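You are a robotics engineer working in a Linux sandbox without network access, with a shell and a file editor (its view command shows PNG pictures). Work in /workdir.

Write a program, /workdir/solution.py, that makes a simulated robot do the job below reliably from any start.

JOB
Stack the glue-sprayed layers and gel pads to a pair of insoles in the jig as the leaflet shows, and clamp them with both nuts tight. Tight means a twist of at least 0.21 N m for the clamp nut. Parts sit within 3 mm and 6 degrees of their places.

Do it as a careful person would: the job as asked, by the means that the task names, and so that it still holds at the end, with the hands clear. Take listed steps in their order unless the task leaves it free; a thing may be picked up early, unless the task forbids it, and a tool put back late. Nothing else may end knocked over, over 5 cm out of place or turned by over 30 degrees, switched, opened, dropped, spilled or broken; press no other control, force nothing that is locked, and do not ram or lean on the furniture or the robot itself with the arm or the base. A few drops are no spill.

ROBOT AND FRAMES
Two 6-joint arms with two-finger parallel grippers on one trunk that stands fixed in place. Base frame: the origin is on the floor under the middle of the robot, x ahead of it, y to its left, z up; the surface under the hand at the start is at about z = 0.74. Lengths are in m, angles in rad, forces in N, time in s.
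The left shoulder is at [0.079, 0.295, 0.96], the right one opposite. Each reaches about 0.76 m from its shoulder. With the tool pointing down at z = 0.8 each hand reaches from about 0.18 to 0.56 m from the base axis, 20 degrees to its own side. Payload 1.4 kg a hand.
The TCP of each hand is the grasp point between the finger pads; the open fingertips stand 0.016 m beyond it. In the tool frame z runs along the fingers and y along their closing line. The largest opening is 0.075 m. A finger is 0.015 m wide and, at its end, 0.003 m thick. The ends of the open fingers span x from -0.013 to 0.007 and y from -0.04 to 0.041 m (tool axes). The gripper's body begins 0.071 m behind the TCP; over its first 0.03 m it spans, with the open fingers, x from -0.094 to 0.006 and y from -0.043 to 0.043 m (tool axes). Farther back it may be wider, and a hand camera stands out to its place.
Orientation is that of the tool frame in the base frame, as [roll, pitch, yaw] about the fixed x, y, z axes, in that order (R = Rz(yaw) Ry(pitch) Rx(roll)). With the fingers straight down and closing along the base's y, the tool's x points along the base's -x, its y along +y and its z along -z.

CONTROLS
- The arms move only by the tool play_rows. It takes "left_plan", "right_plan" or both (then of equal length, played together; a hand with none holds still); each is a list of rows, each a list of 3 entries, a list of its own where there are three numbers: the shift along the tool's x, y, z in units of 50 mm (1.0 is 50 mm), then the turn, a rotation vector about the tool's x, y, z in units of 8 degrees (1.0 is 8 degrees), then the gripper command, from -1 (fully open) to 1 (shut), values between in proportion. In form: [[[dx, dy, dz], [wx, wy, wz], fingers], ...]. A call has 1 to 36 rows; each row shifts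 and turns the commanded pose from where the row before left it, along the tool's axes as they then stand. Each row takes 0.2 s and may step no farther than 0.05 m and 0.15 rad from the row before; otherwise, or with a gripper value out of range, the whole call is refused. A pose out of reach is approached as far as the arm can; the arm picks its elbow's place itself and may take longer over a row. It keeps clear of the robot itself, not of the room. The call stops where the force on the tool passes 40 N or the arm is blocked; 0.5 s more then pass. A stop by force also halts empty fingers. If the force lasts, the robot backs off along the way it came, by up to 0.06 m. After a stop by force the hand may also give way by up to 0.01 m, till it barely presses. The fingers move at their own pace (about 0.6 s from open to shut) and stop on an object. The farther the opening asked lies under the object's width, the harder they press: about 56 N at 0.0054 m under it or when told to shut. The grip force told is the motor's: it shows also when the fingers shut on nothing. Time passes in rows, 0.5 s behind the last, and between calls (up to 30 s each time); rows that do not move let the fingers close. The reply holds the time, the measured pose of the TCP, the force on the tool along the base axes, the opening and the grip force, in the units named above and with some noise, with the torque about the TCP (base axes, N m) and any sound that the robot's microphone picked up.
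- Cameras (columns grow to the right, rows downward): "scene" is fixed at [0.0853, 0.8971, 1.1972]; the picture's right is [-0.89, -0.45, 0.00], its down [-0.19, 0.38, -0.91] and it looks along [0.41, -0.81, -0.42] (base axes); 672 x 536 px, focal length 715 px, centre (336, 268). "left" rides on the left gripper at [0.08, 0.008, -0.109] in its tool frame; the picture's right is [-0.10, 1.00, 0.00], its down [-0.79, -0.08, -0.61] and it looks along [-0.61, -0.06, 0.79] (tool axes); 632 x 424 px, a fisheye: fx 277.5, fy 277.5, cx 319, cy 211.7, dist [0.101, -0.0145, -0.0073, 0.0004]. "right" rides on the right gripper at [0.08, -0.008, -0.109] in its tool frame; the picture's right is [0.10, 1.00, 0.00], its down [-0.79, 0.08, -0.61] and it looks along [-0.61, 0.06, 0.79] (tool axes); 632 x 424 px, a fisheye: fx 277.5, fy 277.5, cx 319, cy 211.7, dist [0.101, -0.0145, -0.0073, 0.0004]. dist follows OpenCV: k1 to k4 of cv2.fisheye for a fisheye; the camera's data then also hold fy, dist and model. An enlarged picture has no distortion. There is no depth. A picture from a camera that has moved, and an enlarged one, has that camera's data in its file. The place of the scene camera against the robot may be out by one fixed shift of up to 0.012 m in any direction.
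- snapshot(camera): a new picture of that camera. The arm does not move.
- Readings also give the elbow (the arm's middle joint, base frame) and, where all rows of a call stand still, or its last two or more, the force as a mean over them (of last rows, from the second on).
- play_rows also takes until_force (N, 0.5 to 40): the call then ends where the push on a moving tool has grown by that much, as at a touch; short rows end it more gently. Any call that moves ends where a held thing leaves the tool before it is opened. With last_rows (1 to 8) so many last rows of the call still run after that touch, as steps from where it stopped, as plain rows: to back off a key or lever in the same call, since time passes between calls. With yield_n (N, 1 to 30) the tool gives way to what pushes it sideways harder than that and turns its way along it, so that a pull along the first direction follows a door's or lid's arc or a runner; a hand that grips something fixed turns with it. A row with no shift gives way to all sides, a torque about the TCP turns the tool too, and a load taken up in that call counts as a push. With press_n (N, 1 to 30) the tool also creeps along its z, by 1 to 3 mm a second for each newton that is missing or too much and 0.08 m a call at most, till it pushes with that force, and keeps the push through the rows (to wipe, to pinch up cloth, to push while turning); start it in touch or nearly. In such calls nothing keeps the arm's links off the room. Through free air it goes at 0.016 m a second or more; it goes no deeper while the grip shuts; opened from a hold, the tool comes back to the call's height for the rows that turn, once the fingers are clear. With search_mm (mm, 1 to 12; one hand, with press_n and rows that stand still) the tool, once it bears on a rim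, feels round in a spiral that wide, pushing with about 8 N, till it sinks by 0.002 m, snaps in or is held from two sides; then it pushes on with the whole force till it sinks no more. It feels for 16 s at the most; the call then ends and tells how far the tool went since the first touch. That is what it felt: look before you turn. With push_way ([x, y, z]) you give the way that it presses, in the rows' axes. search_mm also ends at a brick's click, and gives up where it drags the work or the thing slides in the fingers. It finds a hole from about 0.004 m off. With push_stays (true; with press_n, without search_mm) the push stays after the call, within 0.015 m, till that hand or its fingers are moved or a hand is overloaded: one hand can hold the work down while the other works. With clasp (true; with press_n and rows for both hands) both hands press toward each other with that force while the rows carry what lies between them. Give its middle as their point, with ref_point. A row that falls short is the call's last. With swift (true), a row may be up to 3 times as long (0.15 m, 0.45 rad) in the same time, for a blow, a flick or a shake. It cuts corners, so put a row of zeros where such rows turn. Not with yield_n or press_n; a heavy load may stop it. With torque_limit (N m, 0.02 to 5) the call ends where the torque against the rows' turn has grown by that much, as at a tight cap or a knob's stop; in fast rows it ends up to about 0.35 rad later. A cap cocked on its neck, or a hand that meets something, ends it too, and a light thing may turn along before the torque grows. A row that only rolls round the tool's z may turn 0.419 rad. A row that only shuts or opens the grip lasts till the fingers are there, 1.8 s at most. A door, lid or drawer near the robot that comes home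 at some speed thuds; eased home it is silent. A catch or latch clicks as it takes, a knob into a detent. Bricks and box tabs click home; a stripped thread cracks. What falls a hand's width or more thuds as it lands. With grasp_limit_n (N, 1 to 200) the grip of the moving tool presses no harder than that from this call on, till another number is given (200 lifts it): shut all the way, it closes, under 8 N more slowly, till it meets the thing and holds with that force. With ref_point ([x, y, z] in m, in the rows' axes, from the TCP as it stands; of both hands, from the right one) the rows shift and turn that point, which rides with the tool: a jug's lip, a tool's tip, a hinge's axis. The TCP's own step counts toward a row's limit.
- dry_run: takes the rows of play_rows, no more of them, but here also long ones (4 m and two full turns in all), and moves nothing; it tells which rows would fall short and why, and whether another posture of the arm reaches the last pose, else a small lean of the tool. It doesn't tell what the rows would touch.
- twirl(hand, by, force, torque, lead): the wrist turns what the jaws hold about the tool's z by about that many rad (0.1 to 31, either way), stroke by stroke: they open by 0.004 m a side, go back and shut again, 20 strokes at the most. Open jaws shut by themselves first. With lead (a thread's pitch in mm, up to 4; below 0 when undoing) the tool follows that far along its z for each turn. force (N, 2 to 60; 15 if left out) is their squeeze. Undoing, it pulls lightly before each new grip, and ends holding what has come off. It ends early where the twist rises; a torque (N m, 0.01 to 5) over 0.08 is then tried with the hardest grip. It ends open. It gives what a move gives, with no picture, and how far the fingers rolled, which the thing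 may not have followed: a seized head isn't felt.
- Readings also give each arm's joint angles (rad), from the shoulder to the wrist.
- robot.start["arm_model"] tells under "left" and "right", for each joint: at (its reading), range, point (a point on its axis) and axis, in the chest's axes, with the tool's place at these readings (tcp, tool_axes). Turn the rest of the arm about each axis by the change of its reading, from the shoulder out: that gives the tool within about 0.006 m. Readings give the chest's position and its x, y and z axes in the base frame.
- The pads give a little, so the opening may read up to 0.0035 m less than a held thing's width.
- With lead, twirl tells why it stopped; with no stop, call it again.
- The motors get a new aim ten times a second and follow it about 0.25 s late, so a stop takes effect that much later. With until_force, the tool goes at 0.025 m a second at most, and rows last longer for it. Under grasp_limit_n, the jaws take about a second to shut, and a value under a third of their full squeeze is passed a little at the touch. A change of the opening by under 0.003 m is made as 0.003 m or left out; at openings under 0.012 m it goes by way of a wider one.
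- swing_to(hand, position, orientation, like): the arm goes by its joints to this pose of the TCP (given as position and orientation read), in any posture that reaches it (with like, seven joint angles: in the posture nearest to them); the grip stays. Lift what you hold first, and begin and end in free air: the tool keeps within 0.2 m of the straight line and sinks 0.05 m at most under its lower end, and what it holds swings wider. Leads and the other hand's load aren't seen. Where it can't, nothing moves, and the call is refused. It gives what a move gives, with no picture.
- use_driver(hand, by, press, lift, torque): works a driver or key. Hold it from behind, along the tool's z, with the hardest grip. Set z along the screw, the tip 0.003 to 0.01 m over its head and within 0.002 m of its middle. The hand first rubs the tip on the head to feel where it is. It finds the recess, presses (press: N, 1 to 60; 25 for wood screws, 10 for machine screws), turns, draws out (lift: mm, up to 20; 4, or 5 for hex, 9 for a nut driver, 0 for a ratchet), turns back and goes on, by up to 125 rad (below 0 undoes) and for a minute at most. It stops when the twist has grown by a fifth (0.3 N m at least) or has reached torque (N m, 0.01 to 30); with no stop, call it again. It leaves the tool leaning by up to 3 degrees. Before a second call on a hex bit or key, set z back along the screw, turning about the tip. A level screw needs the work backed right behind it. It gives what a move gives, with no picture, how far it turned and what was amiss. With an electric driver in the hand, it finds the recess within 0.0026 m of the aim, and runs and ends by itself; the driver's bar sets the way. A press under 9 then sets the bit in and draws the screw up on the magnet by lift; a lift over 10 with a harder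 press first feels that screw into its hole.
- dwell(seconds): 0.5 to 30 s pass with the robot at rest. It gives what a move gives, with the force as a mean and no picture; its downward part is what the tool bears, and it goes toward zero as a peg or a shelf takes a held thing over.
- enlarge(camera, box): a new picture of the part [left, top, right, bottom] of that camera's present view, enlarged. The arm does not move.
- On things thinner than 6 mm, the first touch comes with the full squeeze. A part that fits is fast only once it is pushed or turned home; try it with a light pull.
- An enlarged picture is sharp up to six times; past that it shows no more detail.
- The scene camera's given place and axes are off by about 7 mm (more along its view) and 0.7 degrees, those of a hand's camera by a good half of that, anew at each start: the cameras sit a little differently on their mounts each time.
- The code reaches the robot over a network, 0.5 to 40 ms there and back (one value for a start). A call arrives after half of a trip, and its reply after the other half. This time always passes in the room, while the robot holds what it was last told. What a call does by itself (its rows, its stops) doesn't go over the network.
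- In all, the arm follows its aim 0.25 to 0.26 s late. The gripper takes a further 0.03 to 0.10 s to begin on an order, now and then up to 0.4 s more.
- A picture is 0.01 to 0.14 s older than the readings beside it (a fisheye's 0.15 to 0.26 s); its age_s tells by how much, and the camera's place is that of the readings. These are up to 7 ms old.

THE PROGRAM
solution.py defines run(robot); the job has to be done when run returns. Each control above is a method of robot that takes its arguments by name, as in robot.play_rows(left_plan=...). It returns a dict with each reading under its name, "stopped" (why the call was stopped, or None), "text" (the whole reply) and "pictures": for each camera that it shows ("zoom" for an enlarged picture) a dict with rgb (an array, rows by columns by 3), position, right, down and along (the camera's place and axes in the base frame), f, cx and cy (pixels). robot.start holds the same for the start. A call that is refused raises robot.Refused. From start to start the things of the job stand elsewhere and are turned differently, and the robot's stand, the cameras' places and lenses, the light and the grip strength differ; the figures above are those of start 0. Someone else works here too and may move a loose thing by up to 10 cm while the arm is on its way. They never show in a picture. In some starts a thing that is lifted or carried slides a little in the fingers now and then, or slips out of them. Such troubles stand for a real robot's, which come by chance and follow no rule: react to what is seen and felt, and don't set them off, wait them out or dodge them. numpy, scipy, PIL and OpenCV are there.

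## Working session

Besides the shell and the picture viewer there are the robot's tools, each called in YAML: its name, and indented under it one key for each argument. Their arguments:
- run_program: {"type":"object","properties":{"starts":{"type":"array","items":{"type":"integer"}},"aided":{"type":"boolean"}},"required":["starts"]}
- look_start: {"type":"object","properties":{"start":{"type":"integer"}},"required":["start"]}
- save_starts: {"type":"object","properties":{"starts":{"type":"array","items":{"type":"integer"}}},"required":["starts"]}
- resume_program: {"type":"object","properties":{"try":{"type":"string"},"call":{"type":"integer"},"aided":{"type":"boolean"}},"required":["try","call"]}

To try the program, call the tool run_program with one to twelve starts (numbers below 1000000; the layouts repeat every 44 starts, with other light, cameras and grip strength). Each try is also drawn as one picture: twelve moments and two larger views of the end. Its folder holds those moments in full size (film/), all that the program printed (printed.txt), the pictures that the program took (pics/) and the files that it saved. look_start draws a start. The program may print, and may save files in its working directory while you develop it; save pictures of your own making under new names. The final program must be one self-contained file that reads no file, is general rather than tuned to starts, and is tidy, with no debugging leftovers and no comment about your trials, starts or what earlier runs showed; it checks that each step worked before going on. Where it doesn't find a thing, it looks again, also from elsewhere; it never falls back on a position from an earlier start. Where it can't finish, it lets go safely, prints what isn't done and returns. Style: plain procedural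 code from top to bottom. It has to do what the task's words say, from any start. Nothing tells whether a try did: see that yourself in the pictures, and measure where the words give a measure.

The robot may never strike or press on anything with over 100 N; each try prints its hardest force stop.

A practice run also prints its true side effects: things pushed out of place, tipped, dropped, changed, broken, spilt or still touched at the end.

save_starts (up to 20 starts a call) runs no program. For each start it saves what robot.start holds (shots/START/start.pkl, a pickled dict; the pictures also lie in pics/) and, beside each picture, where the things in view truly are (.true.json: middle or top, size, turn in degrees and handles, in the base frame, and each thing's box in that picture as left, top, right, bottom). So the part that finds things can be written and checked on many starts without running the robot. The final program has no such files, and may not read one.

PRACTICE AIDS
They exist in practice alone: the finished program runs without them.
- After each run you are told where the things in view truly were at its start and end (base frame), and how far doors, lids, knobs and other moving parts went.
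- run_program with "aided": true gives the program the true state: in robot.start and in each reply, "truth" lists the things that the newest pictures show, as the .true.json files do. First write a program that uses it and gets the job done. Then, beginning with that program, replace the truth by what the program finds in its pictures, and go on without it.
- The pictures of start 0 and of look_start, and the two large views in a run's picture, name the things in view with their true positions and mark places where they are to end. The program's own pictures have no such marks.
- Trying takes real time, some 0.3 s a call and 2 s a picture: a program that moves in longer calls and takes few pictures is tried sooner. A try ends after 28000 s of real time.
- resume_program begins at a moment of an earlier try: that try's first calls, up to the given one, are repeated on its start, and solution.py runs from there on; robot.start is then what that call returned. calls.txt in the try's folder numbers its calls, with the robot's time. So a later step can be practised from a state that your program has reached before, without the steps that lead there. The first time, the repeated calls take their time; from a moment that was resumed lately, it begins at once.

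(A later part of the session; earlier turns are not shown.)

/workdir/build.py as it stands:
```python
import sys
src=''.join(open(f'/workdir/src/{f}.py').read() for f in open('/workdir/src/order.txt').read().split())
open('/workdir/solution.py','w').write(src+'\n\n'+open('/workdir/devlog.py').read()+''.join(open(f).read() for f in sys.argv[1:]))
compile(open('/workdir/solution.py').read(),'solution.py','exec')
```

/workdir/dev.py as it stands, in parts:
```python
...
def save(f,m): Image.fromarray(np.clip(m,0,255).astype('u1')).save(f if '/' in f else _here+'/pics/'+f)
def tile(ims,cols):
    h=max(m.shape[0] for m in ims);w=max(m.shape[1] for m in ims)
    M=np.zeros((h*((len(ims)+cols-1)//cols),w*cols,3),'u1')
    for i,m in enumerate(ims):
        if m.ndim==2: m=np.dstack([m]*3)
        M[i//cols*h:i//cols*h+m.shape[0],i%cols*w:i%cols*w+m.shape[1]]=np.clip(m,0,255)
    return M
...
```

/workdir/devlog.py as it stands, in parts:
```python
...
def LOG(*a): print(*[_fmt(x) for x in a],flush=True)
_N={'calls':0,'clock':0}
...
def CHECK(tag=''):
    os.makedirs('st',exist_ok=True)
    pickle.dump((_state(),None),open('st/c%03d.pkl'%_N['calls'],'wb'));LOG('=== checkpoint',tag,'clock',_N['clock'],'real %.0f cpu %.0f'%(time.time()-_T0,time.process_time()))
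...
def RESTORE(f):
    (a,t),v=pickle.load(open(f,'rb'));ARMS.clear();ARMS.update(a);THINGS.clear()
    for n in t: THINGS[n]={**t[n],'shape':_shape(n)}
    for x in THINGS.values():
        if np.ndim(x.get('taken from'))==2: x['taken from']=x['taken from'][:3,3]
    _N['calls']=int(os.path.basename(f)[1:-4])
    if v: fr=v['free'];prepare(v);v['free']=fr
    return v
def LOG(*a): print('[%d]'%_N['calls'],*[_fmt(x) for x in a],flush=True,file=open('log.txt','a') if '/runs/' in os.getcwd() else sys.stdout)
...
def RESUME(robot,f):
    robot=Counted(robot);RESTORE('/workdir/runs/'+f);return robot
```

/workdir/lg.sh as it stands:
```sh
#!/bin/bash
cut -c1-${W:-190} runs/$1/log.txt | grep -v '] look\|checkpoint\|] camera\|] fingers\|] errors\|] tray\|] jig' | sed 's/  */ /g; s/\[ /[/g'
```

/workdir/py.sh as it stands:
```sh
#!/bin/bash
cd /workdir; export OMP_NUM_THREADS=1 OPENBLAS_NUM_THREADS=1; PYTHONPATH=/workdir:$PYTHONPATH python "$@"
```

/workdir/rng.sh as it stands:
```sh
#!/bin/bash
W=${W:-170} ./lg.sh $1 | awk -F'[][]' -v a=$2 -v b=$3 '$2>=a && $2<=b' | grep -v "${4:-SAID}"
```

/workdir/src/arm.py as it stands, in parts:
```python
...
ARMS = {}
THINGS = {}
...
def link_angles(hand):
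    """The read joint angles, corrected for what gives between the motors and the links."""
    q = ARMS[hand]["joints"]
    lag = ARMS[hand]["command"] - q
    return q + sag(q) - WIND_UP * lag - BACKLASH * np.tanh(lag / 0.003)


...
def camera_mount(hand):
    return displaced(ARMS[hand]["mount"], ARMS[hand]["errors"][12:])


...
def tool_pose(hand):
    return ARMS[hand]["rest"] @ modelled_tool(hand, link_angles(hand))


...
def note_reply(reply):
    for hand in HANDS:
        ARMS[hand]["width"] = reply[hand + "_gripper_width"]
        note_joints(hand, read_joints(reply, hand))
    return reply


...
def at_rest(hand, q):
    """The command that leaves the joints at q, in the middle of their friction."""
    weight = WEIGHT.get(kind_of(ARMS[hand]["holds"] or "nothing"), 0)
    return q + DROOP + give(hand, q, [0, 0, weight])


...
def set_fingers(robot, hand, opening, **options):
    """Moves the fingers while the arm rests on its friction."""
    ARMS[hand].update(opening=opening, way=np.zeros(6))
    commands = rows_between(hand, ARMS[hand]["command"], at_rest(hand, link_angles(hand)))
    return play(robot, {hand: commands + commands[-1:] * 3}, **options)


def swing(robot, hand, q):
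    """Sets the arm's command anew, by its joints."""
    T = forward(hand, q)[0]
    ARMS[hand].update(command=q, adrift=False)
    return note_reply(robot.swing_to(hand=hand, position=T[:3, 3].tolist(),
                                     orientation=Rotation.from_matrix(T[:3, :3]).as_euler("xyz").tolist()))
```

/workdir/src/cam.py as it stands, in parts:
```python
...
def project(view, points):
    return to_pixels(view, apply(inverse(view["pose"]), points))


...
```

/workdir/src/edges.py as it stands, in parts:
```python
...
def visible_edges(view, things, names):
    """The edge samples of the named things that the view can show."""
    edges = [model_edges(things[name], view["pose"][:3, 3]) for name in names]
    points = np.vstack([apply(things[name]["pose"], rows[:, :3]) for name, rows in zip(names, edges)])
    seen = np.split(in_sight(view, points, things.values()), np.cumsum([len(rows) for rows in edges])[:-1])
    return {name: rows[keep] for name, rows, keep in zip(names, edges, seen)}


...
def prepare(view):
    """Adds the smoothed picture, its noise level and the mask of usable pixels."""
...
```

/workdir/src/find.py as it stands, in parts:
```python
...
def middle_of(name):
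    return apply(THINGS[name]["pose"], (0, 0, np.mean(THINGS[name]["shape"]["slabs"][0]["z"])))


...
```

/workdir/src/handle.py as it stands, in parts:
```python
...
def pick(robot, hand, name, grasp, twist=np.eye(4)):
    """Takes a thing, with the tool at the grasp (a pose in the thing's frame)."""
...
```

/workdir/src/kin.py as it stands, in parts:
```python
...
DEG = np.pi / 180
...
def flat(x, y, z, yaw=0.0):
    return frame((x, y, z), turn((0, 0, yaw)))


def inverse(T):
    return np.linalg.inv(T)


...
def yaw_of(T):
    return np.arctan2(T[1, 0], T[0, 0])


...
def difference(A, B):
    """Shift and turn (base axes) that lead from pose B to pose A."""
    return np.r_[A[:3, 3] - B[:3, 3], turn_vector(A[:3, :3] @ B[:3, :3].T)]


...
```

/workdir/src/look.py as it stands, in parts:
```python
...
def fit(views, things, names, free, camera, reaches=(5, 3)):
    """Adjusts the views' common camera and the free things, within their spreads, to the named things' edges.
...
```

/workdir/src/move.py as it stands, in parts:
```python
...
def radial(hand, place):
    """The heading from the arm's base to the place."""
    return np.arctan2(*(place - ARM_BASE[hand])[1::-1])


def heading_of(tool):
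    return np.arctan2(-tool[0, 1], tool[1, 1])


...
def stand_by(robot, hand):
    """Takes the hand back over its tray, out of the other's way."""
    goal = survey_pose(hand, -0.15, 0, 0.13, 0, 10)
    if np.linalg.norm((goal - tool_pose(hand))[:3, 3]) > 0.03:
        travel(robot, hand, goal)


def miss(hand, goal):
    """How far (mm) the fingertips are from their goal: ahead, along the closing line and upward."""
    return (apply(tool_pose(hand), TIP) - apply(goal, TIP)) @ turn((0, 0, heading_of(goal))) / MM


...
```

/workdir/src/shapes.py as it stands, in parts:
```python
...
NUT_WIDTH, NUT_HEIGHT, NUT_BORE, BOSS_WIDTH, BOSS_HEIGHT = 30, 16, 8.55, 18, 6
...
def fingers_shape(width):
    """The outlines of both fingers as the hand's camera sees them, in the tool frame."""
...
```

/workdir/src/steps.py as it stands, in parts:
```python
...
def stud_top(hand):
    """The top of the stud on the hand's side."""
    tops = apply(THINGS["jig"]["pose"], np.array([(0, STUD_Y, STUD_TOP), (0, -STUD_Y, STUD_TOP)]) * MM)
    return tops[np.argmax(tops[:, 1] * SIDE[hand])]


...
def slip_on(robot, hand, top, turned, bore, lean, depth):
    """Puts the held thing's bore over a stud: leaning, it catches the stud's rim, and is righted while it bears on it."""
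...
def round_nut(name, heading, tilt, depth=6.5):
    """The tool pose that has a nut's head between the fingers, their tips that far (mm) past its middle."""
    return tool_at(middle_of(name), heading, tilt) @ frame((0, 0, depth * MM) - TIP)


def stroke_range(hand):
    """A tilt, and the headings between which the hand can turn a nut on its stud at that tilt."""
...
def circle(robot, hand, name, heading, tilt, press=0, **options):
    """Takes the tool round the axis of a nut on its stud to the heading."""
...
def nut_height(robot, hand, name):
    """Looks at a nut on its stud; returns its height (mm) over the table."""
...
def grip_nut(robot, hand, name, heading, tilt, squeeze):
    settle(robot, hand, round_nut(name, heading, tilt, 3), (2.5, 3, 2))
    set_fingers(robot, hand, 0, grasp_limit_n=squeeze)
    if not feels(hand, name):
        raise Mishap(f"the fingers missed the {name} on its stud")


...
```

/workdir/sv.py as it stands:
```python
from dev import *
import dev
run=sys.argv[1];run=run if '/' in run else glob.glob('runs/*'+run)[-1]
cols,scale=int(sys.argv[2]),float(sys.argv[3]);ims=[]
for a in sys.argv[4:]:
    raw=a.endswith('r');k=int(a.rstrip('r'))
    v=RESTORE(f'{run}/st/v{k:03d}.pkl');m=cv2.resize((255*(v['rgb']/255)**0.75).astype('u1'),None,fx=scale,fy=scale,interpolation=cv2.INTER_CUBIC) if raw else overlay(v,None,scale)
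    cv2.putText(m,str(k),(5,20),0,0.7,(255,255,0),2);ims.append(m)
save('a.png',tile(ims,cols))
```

```bash
cd /workdir; W=130 ./lg.sh 037_start22 | grep -v 'BEFORE\|settled\|grasp\|GRIP\|hover\|seed'; grep checkp runs/037_start22/log.txt
```

```text
[467] LOAD bar 129/0.85 [-2.3 0.3 0.6 0.0 -0.6 0.0] 21.40
[468] WATCH bar:392/0.70 [1.7 -0.2 0.2 0.0 0.7 0.0]
[470] LOAD bar 129/0.76 [-0.4 0.5 1.4 0.0 0.4 0.0] 21.40
[471] WATCH bar:422/0.67 [0.4 -0.2 0.2 -0.3 -0.0 -0.0]
[475] slip [-3.4 -1.3 -1.2 -9.2 -9.1 89.5]
[476] slip [4.7 -2.6 1.1 -9.6 -9.9 89.5]
[477] slip [3.4 -1.5 -2.3 -0.4 -0.1 89.9]
[478] slip [2.7 -1.4 -2.6 -0.4 -0.7 89.7]
[478] MISHAP the bar hasn't gone over the stud
[483] LOAD bar 128/0.81 [-1.8 0.2 0.1 0.0 0.4 0.0] 21.40
[484] WATCH bar:382/0.68 [0.7 -0.1 0.5 -0.3 0.0 0.0]
[486] LOAD bar 129/0.82 [-2.3 0.2 0.4 0.0 0.5 0.0] 21.40
[487] WATCH bar:414/0.77 [1.5 -0.2 0.3 -0.5 0.7 0.1]
[490] slip [-2.7 -0.1 -1.2 -9.5 -9.5 89.4]
[491] slip [2.2 -1.2 -0.1 -9.7 -9.8 89.5]
[492] slip [4.7 -1.0 -1.1 -0.3 -0.5 90.0]
[493] slip [3.8 -1.2 -1.6 -0.3 -0.8 90.1]
[493] MISHAP the bar hasn't gone over the stud
[498] LOAD bar 129/0.84 [-2.5 0.2 0.5 0.0 1.5 0.0] 21.40
[499] WATCH bar:362/0.69 [1.1 -0.2 0.6 -0.2 0.2 0.0]
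[501] LOAD bar 129/0.78 [-2.9 0.2 0.7 0.0 1.6 0.0] 21.40
[502] WATCH bar:390/0.68 [5.2 -0.3 -0.1 -0.4 0.9 0.2]
[505] slip [-4.2 -0.6 -2.8 -9.5 -9.1 89.7]
[506] slip [0.8 0.7 -4.5 -9.3 -9.1 89.7]
[507] slip [1.2 0.5 -5.2 -0.2 -0.5 90.1]
[508] slip [0.6 -0.3 -18.7 0.5 -0.1 90.1]
[511] PLACED bar [-0.2 -0.5 3.6 0.8 -0.3 -0.8] 180/0.72
[516] nut lean left 30.00
[519] LOAD left nut 88/1.00 [-1.9 -0.2 3.3 0.0 0.7 -0.0] 27.20
[520] PUT left nut [0.1 0.2 -0.0 0.0 0.0 0.2]
[523] STOOD left nut 133/0.92 [0.6 -0.2 -0.0]
[532] LOAD left nut 90/0.97 [-1.5 -0.1 3.0 -0.0 -0.8 -0.0] 27.20
[534] LOAD left nut 91/0.97 [-2.1 -0.2 4.1 -0.0 -0.5 -0.0] 27.20
[539] slip [-6.1 -0.1 -3.0 0.3 -15.3 0.0]
[540] slip [-1.5 -0.2 -3.3 0.6 -15.8 -0.0]
[541] slip [-1.5 -0.5 -5.6 0.4 0.3 0.1]
[542] slip [-2.4 -2.1 -8.8 0.3 0.2 -0.1]
[543] stroke 27.20 [5.6 -0.5 1.0] 0.04 [-2.6 -1.0 -0.4]
[546] NUT 133/0.89 [-1.1 1.1 55.1] [496 24.2] 2.55 1.12
[549] stroke 26.90 [6.2 -2.9 1.0] 0.06 [2.2 0.4 -0.3]
[554] stroke 28.60 [6.3 -2.7 -0.1] 0.03 [0.0 0.4 0.5]
[557] NUT 139/0.94 [-0.8 1.2 55.2] [496 23.9] 2.68 1.36
[560] stroke 28.90 [6.0 -1.2 1.8] 0.01 [-0.7 0.3 -0.2]
[565] stroke 27.20 [5.6 -0.8 0.1] 0.06 [-3.1 0.1 0.2]
[568] NUT 139/0.86 [-1.0 1.5 54.9] [496 23.3] 2.80 1.49
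[572] stroke 27.20 [6.6 -1.0 0.7] 0.03 [-4.6 -0.4 2.8]
[577] stroke 27.20 [6.9 -1.9 -0.3] 0.03 [-0.9 -0.1 2.0]
[580] NUT 139/0.94 [-1.5 1.6 54.4] [495 22.9] 2.94 0.85
[583] stroke 27.20 [6.6 -1.4 2.1] 0.09 [-1.4 0.4 3.1]
[590] stroke 27.20 [6.5 -0.9 -0.4] 0.07 [-5.2 0.2 2.5]
[593] NUT 139/0.89 [-1.8 1.9 54.3] [495 22.8] 2.97 0.97
[599] stroke 27.20 [8.0 0.1 -1.1] 0.05 [-7.2 0.2 0.1]
[604] stroke 27.20 [5.8 0.1 -0.9] 0.07 [-5.0 0.2 0.9]
[607] NUT 139/0.95 [-1.7 1.9 54.5] [495 22.6] 2.97 1.10
[612] stroke 28.60 [7.6 0.0 -2.0] 0.07 [-7.2 -0.2 -0.0]
[617] stroke 28.90 [7.8 0.6 -1.5] 0.04 [0.7 0.3 -0.2]
[620] NUT 133/0.90 [-2.6 1.7 54.7] [495 22.5] 3.00 1.34
[625] stroke 27.50 [8.3 0.7 0.3] 0.03 [-9.9 -0.3 4.2]
[630] stroke 27.20 [9.1 0.0 0.1] 0.05 [-9.6 -0.3 3.3]
[633] NUT 133/0.93 [-2.4 2.0 54.6] [495 22.6] 2.88 1.31
[638] stroke 27.50 [7.6 0.8 0.7] 0.08 [-8.3 -0.8 4.1]
[645] stroke 27.20 [8.7 0.9 -0.2] 0.08 [-6.8 -0.8 3.4]
[648] NUT 139/0.92 [-2.7 1.9 54.6] [496 22.6] 2.82 1.52
[653] stroke 27.20 [8.9 1.3 -2.1] 0.06 [-10.5 -0.1 2.3]
[658] MISHAP the fingers missed the left nut on its stud
[675] LOAD left nut 110/0.88 [0.7 0.3 4.2 0.0 13.7 -0.0] 27.50
[677] LOAD left nut 130/0.80 [3.0 -0.2 5.4 0.0 27.7 -0.0] 27.20
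[681] SAID (stops so far: 1 stopped in row 3 (left hand): the arm was blocked; the commanded pose is now the measured one)
[681] MISHAP stopped in row 3 (left hand): the arm was blocked; the commanded pose is now the measured one
[682] SAID (stops so far: 1)
[683] SAID (stops so far: 1)
[684] SAID (stops so far: 1)
[685] SAID (stops so far: 1)
[686] LOAD left nut 127/0.93 [6.2 -0.1 6.2 0.0 40.9 -0.0] 26.90
[687] SAID (stops so far: 1)
[688] LOAD left nut 150/0.71 [8.4 0.5 4.4 0.0 52.2 -0.0] 26.90
[689] SAID (stops so far: 1)
[690] SAID (stops so far: 1)
[691] SAID (stops so far: 1)
[692] SAID (stops so far: 2 stopped in row 3 (left hand): the arm was blocked; the commanded pose is now the measured one)
[692] MISHAP stopped in row 3 (left hand): the arm was blocked; the commanded pose is now the measured one
[693] SAID (stops so far: 2)
[694] SAID (stops so far: 2)
[695] SAID (stops so far: 2)
[696] SAID (stops so far: 2)
[697] LOAD left nut 117/0.47 [13.8 -0.1 -6.1 0.0 51.9 -0.0] 26.90
[698] SAID (stops so far: 2)
[699] LOAD left nut 143/0.55 [14.9 1.1 -10.3 0.0 51.2 -0.0] 27.20
[700] SAID (stops so far: 2)
[701] SAID (stops so far: 2)
[702] SAID (stops so far: 3 stopped in row 3 (left hand): the arm was blocked; the commanded pose is now the measured one)
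[702] MISHAP stopped in row 3 (left hand): the arm was blocked; the commanded pose is now the measured one
[703] SAID (stops so far: 3)
[704] SAID (stops so far: 3)
[705] SAID (stops so far: 3)
[706] SAID (stops so far: 3)
[707] LOAD left nut 168/0.52 [11.2 -0.4 -5.3 0.0 62.5 -0.0] 27.20
[708] SAID (stops so far: 3)
[709] LOAD left nut 106/0.80 [10.3 0.1 -5.4 0.0 76.5 -0.0] 27.20
[709] MISHAP the left hand doesn't reach [0.47 0.12 0.82]
[710] SAID (stops so far: 3)
[711] SAID (stops so far: 3)
[711] UNFINISHED the left hand can't get near [0.47 0.12 0.83]
[511] === checkpoint bar clock 994.50 real 342 cpu 6
[523] === checkpoint left nut clock 1025.30 real 366 cpu 9
```

```bash
cd /workdir && W=130 ./rng.sh 037_start22 512 660 'stroke\|NUT\|slip' | tr '\n' ' ' | cut -c1-2200; echo; grep -E '^\[(546|557|580|593|620|648)\] look' runs/037_start22/log.txt | cut -c1-300; ./py.sh sv.py 037_start22 3 1 534 546 580 620 648 502
```

```text
[512] nut grasp 6.95 45.00 89.84 [514] BEFORE left nut 133/0.83 [515] settled 0 [-1.4 -0.4 0.4] [516] GRIP left nut 27.20 [516] nut lean left 30.00 [519] LOAD left nut 88/1.00 [-1.9 -0.2 3.3 0.0 0.7 -0.0] 27.20 [520] PUT left nut [0.1 0.2 -0.0 0.0 0.0 0.2] [523] STOOD left nut 133/0.92 [0.6 -0.2 -0.0] [526] BEFORE left nut 133/0.92 [528] settled 1 [-0.2 -0.3 0.6] [529] GRIP left nut 27.20 [532] LOAD left nut 90/0.97 [-1.5 -0.1 3.0 -0.0 -0.8 -0.0] 27.20 [534] LOAD left nut 91/0.97 [-2.1 -0.2 4.1 -0.0 -0.5 -0.0] 27.20 [538] settled 4 [0.7 -1.4 3.5] [547] settled 1 [1.3 -0.5 -0.5] [552] settled 1 [0.7 -2.8 0.5] [558] settled 1 [-0.3 0.3 -0.4] [563] settled 1 [-0.5 -1.1 -0.4] [570] settled 2 [-1.0 -0.7 2.1] [575] settled 1 [0.7 -2.4 0.4] [581] settled 1 [2.6 -1.3 2.0] [588] settled 3 [-0.7 -1.0 1.5] [597] settled 4 [-1.3 0.0 -1.0] [602] settled 1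 [0.9 -2.0 -0.1] [610] settled 3 [-0.3 2.0 -2.2] [615] settled 1 [1.6 -0.6 -1.9] [623] settled 3 [0.2 -1.6 2.6] [628] settled 1 [2.3 -3.1 2.1] [636] settled 3 [1.1 -1.4 1.5] [643] settled 3 [2.0 -1.8 1.4] [651] settled 3 [1.3 -0.3 -0.5] [657] settled 2 [-2.9 1.0 -0.9] [658] MISHAP the fingers missed the left nut on its stud 

[546] look left [1.4 1.5 0.5 -3.3 -4.0 3.5] Ltray:95/0.61 Lboard:49/0.84 Lfoam:48/0.83 Lcover:54/0.87 Lblock:164/0.97 Rfoam:19/0.84 Rcover:26/0.73 Rblock:49/0.69 jig:163/0.73 Lnut:133/0.89 bar:123/0.85 ODD Rboard:29/0.38
[557] look left [-0.5 0.0 0.1 2.4 6.3 3.0] Ltray:95/0.68 Lboard:36/0.86 Lfoam:47/0.83 Lcover:52/0.88 Lblock:161/0.96 Rfoam:18/0.72 Rcover:26/0.73 Rblock:50/0.76 jig:160/0.73 Lnut:139/0.94 bar:128/0.83 ODD Rboard:28/0.39
[580] look left [-1.0 -0.5 -0.5 -3.2 -5.9 1.3] Ltray:93/0.76 Lboard:56/0.84 Lfoam:56/0.89 Lcover:62/0.87 Lblock:171/0.95 Rboard:30/0.53 Rfoam:21/0.76 Rcover:29/0.66 Rblock:55/0.64 jig:172/0.76 Lnut:139/0.94 bar:135/0.99 ODD 
[593] look left [-0.5 0.1 0.0 0.4 -3.1 -0.8] Ltray:93/0.73 Lboard:60/0.83 Lfoam:57/0.88 Lcover:61/0.85 Lblock:173/0.95 Rboard:30/0.47 Rfoam:23/0.74 Rcover:29/0.72 Rblock:56/0.55 jig:173/0.76 Lnut:139/0.89 bar:139/0.96 ODD 
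[620] look left [-0.7 -0.2 0.3 -1.7 -3.7 -1.5] Ltray:94/0.79 Lboard:64/0.88 Lfoam:62/0.74 Lcover:64/0.78 Lblock:175/0.87 Rboard:29/0.45 Rfoam:23/0.70 Rcover:31/0.61 Rblock:61/0.56 jig:173/0.75 Lnut:133/0.90 bar:130/1.00 ODD 
[648] look left [0.8 -0.2 -0.6 -0.6 -1.5 -0.0] Ltray:89/0.76 Lboard:73/0.89 Lfoam:69/0.74 Lcover:75/0.72 Lblock:187/0.84 Rboard:29/0.45 Rfoam:23/0.57 Rcover:30/0.57 Rblock:62/0.60 jig:180/0.72 Lnut:139/0.92 bar:135/0.99 ODD 
```

View /workdir/pics/a.png

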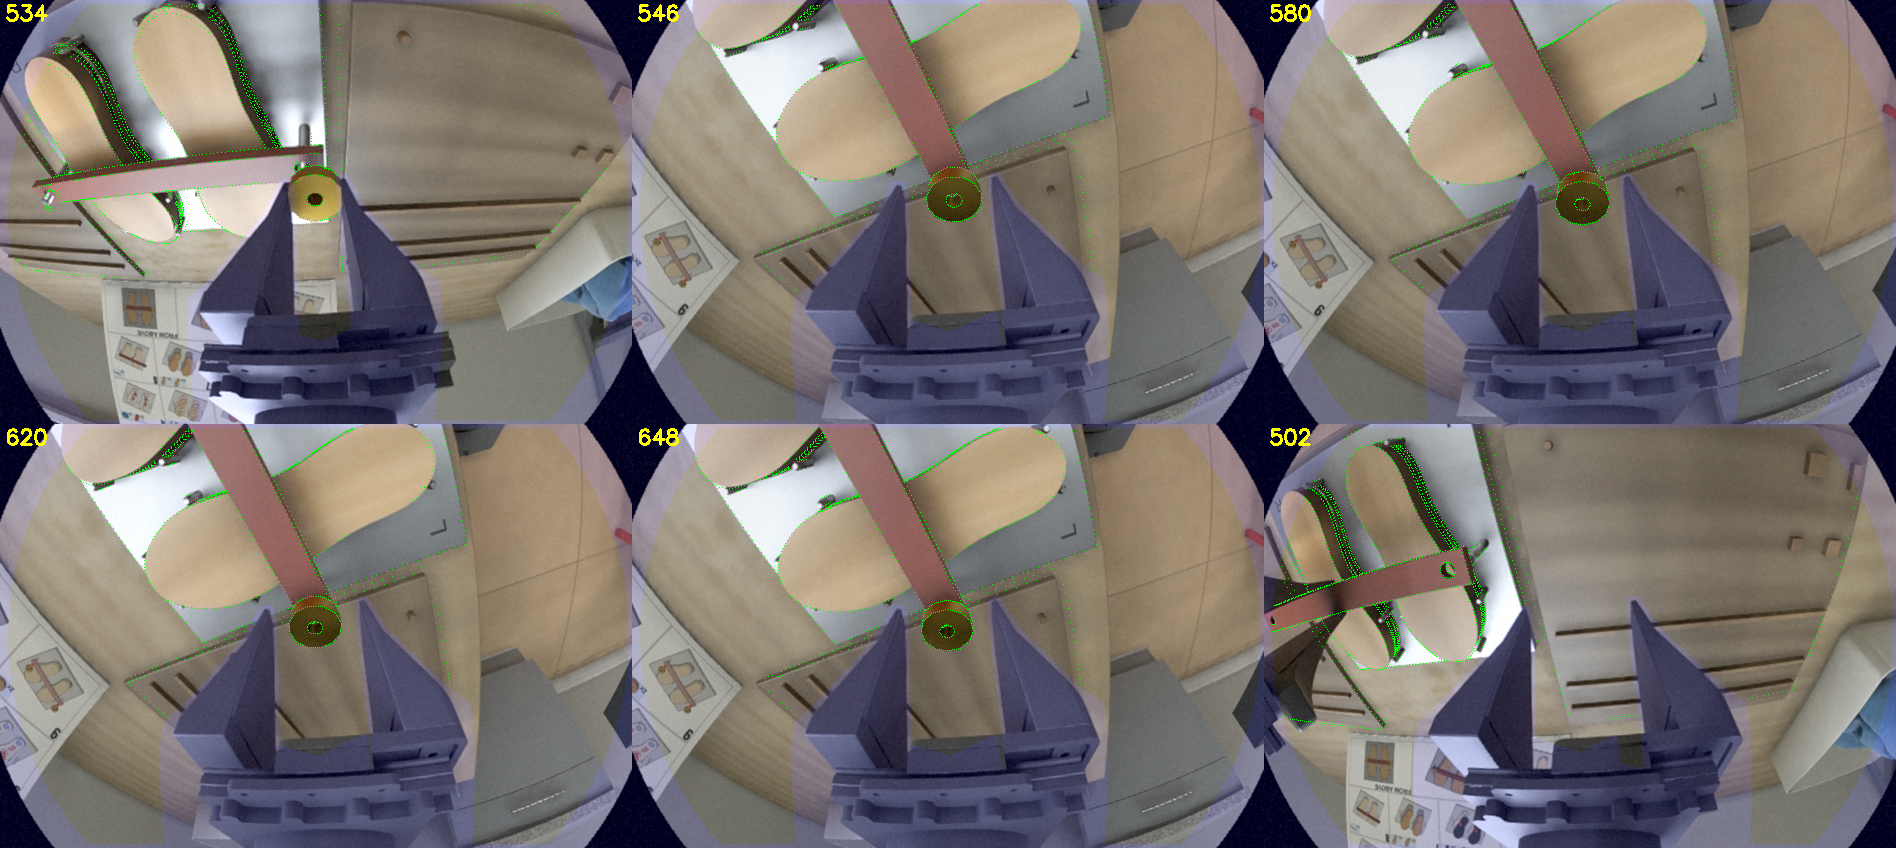

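```bash
cd /workdir && cat > /tmp/f.py <<'E'
from dev import *
ims=[]
for r,k in (('033',477),('033',487),('033',557),('033',623),('037',534),('037',546),('037',580),('037',648)):
    v=RESTORE(f'runs/{r}_start22/st/v{k}.pkl');h=v['hand'];prepare(v);v['pose']=camera_mount(h)
    F={"fingers": {"shape": fingers_shape(ARMS[h]["width"]), "pose": np.eye(4), "on": None}}
    m=cv2.resize((255*(v['rgb']/255)**0.6).astype('u1'),None,fx=4,fy=4,interpolation=cv2.INTER_CUBIC)
    for p in project(v,visible_edges(v,F,['fingers'])['fingers'][:,:3]): cv2.circle(m,tuple(np.round((p+.5)*4-.5).astype(int).tolist()),1,(0,255,0),-1)
    ims.append(m[600:1000,1020:1500])
    s=fit([v],F,['fingers'],{},np.array([4e-3]*3+[1e-5]*3),(8,5,3,3))[0]
    LOG(r,s,difference(v['pose'],camera_mount(h))*1000,v['f'],ARMS[h]['lens']['f'])
save('a.png',tile(ims,4))
E
./py.sh /tmp/f.py
```

```text
[477] 033 fingers:144/0.83 [-0.3 0.0 0.8 -0.0 0.0 0.0] 277.50 277.50
[487] 033 fingers:144/0.96 [-0.3 0.0 0.7 -0.0 0.0 -0.0] 277.50 277.50
[557] 033 fingers:144/0.94 [0.0 0.1 0.2 -0.0 0.0 0.0] 277.50 277.50
[623] 033 fingers:144/0.94 [-0.4 -0.0 0.8 -0.0 0.0 -0.0] 277.50 277.50
[534] 037 fingers:144/0.84 [-0.7 -0.0 1.5 -0.0 0.0 -0.0] 277.50 277.50
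[546] 037 fingers:144/0.95 [-0.1 0.0 0.2 -0.0 0.0 0.0] 277.50 277.50
[580] 037 fingers:144/0.94 [-0.0 0.0 0.1 -0.0 0.0 0.0] 277.50 277.50
[648] 037 fingers:144/0.94 [-0.0 0.0 0.2 -0.0 0.0 -0.0] 277.50 277.50
```

View /workdir/pics/a.png

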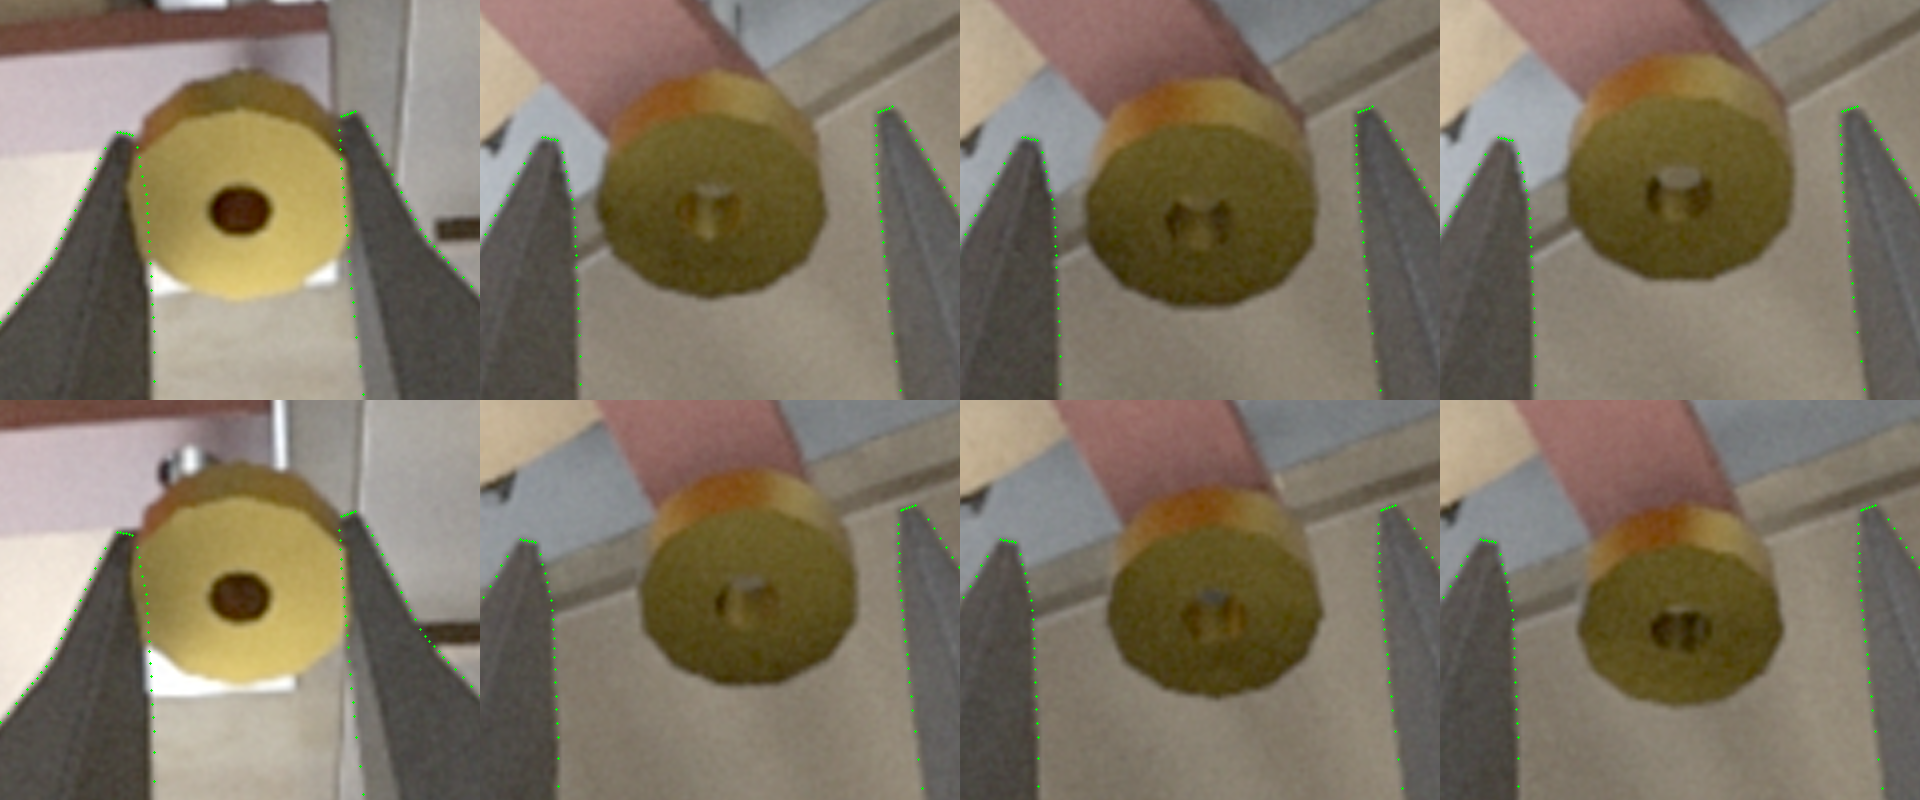

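```bash
cd /workdir && grep 'checkpoint' runs/033_start22/log.txt | head -6; cat > exp/n3.py <<'E'
def T(n):
    t=_N['truth'];t=t['things'] if isinstance(t,dict) else t
    x=min([x for x in t if 'nut' in x['name']],key=lambda x:np.linalg.norm(np.array(x['centre'])-middle_of(n)));LOG('  truth',str({k:v for k,v in x.items() if k not in('name','size','box')}))
def run(robot):
    robot=RESUME(robot,'033_start22/st/c140.pkl')
    hand,name='right','right nut';nut=THINGS[name];tilt,low,high=stroke_range(hand);LOG(tilt/DEG,low/DEG,high/DEG)
    stand_by(robot,'left')
    nut["pose"] = flat(*nut["pose"][:3, 3], radial(hand, middle_of(name)))
    pick(robot, hand, name, inverse(nut["pose"]) @ round_nut(name, yaw_of(nut["pose"]), tilt))
    slip_on(robot, hand, flat(*stud_top(hand), 0.35 * low + 0.65 * high), np.eye(4), NUT_BORE, 16, 8)
    CHECK('on stud')
    nut.update(on="jig", pose=flat(*nut["pose"][:3, 3]));ARMS[hand]["holds"] = None
    for k in range(7):
        r=circle(robot,hand,name,low,tilt,press=2,**({'torque_limit':0.3} if k>3 else {}))
        LOG('stroke',k,ARMS[hand]['width']*1e3,r[hand+'_grip_force'],r[hand+'_moment'][2],miss(hand,round_nut(name,low,tilt,3)),heading_of(tool_pose(hand))/DEG)
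        set_fingers(robot,hand,0.048)
        circle(robot,hand,name,high,tilt);LOG('back',miss(hand,round_nut(name,high,tilt,3)))
        nut_height(robot,hand,name);T(name)
        grip_nut(robot,hand,name,high,tilt,30);LOG('gripped',miss(hand,round_nut(name,high,tilt,3)),heading_of(tool_pose(hand))/DEG)
    set_fingers(robot,hand,0.048);swing(robot,hand,at_rest(hand,link_angles(hand)))
    mid=(low+high)/2
    circle(robot,hand,name,mid,tilt);nut_height(robot,hand,name);T(name);grip_nut(robot,hand,name,mid,tilt,30);CHECK()
    r=note_reply(robot.twirl(hand=hand,by=6.28,force=30,lead=1.25,torque=0.4));CHECK()
    LOG(miss(hand,round_nut(name,mid,tilt,3)),(heading_of(tool_pose(hand))-mid)/DEG,ARMS[hand]['width'])
    ARMS[hand]['command']=ARMS[hand]['joints'];swing(robot,hand,at_rest(hand,link_angles(hand)));nut_height(robot,hand,name);T(name)
E
python build.py exp/n3.py
```

```text
[26] === checkpoint survey clock 35.70 real 49 cpu 11
[35] === checkpoint left nut clock 53.00 real 68 cpu 15
[72] === checkpoint right nut clock 131.40 real 139 cpu 23
[114] === checkpoint bar clock 237.80 real 221 cpu 36
[140] === checkpoint pulled clock 287.50 real 262 cpu 38
[153] === checkpoint left board clock 314.30 real 286 cpu 38
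```

```bash
cd /workdir && ls && cat exp/n3.py && wc -l src/*
```

```text
ba.py
build.py
dev.py
devlog.py
exp
k0.py
lg.sh
mont.py
pics
py.sh
rng.sh
runs
shots
solution.py
src
start0
sv.py
def T(n):
    t=_N['truth'];t=t['things'] if isinstance(t,dict) else t
    x=min([x for x in t if 'nut' in x['name']],key=lambda x:np.linalg.norm(np.array(x['centre'])-middle_of(n)));LOG('  truth',str({k:v for k,v in x.items() if k not in('name','size','box')}))
def run(robot):
    robot=RESUME(robot,'033_start22/st/c140.pkl')
    hand,name='right','right nut';nut=THINGS[name];tilt,low,high=stroke_range(hand);LOG(tilt/DEG,low/DEG,high/DEG)
    stand_by(robot,'left')
    nut["pose"] = flat(*nut["pose"][:3, 3], radial(hand, middle_of(name)))
    pick(robot, hand, name, inverse(nut["pose"]) @ round_nut(name, yaw_of(nut["pose"]), tilt))
    slip_on(robot, hand, flat(*stud_top(hand), 0.35 * low + 0.65 * high), np.eye(4), NUT_BORE, 16, 8)
    CHECK('on stud')
    nut.update(on="jig", pose=flat(*nut["pose"][:3, 3]));ARMS[hand]["holds"] = None
    for k in range(7):
        r=circle(robot,hand,name,low,tilt,press=2,**({'torque_limit':0.3} if k>3 else {}))
        LOG('stroke',k,ARMS[hand]['width']*1e3,r[hand+'_grip_force'],r[hand+'_moment'][2],miss(hand,round_nut(name,low,tilt,3)),heading_of(tool_pose(hand))/DEG)
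        set_fingers(robot,hand,0.048)
        circle(robot,hand,name,high,tilt);LOG('back',miss(hand,round_nut(name,high,tilt,3)))
        nut_height(robot,hand,name);T(name)
        grip_nut(robot,hand,name,high,tilt,30);LOG('gripped',miss(hand,round_nut(name,high,tilt,3)),heading_of(tool_pose(hand))/DEG)
    set_fingers(robot,hand,0.048);swing(robot,hand,at_rest(hand,link_angles(hand)))
    mid=(low+high)/2
    circle(robot,hand,name,mid,tilt);nut_height(robot,hand,name);T(name);grip_nut(robot,hand,name,mid,tilt,30);CHECK()
    r=note_reply(robot.twirl(hand=hand,by=6.28,force=30,lead=1.25,torque=0.4));CHECK()
    LOG(miss(hand,round_nut(name,mid,tilt,3)),(heading_of(tool_pose(hand))-mid)/DEG,ARMS[hand]['width'])
    ARMS[hand]['command']=ARMS[hand]['joints'];swing(robot,hand,at_rest(hand,link_angles(hand)));nut_height(robot,hand,name);T(name)
  264 src/arm.py
   42 src/cam.py
  207 src/edges.py
  180 src/find.py
  121 src/handle.py
  131 src/kin.py
  109 src/look.py
   51 src/move.py
    1 src/order.txt
  134 src/shapes.py
  560 src/steps.py
  165 src/survey.py
 1965 total
```

resume_program:
  try: "033_start22"
  call: 140
  aided: true

```text
start 22: the program crashed; ended at 334 s after 22 calls; force stops 0; side effects: none; picture: runs/038_start22/film.png
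truly, at the start (base frame, m): lay-up jig middle [0.595, 0.01, 0.772], turned -90.0 degrees; left-foot fibre board middle [0.627, 0.209, 0.758], turned -91.0 degrees; left-foot cut-out foam layer middle [0.629, 0.309, 0.759], turned -91.0 degrees; left-foot top cover middle [0.63, 0.409, 0.758], turned -91.0 degrees; left-foot press block middle [0.465, 0.256, 0.756], turned -1.0 degrees; heel gel pad middle [0.502, 0.43, 0.758], turned -91.0 degrees; arch gel pad middle [0.434, 0.441, 0.758], turned -91.0 degrees; ball gel pad middle [0.429, 0.391, 0.758], turned -91.0 degrees; toe gel pad middle [0.498, 0.383, 0.758], turned -91.0 degrees; right-foot fibre board middle [0.617, -0.212, 0.758], turned -95.0 degrees; right-foot cut-out foam layer middle [0.609, -0.312, 0.759], turned -95.0 degrees; right-foot top cover middle [0.601, -0.412, 0.758], turned -95.0 degrees; right-foot press block middle [0.452, -0.244, 0.756], turned 175.0 degrees; heel gel pad middle [0.472, -0.42, 0.758], turned -95.0 degrees; arch gel pad middle [0.403, -0.425, 0.758], turned -95.0 degrees; ball gel pad middle [0.402, -0.375, 0.758], turned -95.0 degrees
truly, at the end (base frame, m): lay-up jig middle [0.474, 0.017, 0.772], turned -90.0 degrees; left-foot fibre board middle [0.627, 0.209, 0.758], turned -91.0 degrees; left-foot cut-out foam layer middle [0.629, 0.309, 0.759], turned -91.0 degrees; left-foot top cover middle [0.63, 0.409, 0.758], turned -91.0 degrees; left-foot press block middle [0.465, 0.256, 0.756], turned -1.0 degrees; heel gel pad middle [0.502, 0.43, 0.758], turned -91.0 degrees; arch gel pad middle [0.434, 0.441, 0.758], turned -91.0 degrees; ball gel pad middle [0.429, 0.391, 0.758], turned -91.0 degrees; toe gel pad middle [0.498, 0.383, 0.758], turned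 -91.0 degrees; right-foot fibre board middle [0.617, -0.212, 0.758], turned -95.0 degrees; right-foot cut-out foam layer middle [0.609, -0.312, 0.759], turned -95.0 degrees; right-foot top cover middle [0.601, -0.412, 0.758], turned -95.0 degrees; right-foot press block middle [0.452, -0.244, 0.756], turned 175.0 degrees; heel gel pad middle [0.472, -0.42, 0.758], turned -95.0 degrees; arch gel pad middle [0.403, -0.425, 0.758], turned -95.0 degrees; ball gel pad middle [0.402, -0.375, 0.758], turned -95.0 degrees
Traceback (most recent call last):
  File "solution.py", line 2047, in run
    nut_height(robot,hand,name);T(name)
                                ~^^^^^^
  File "solution.py", line 2032, in T
    x=min([x for x in t if 'nut' in x['name']],key=lambda x:np.linalg.norm(np.array(x['centre'])-middle_of(n)));LOG('  truth',str({k:v for k,v in x.items() if k not in('name','size','box')}))
ValueError: min() iterable argument is empty
```

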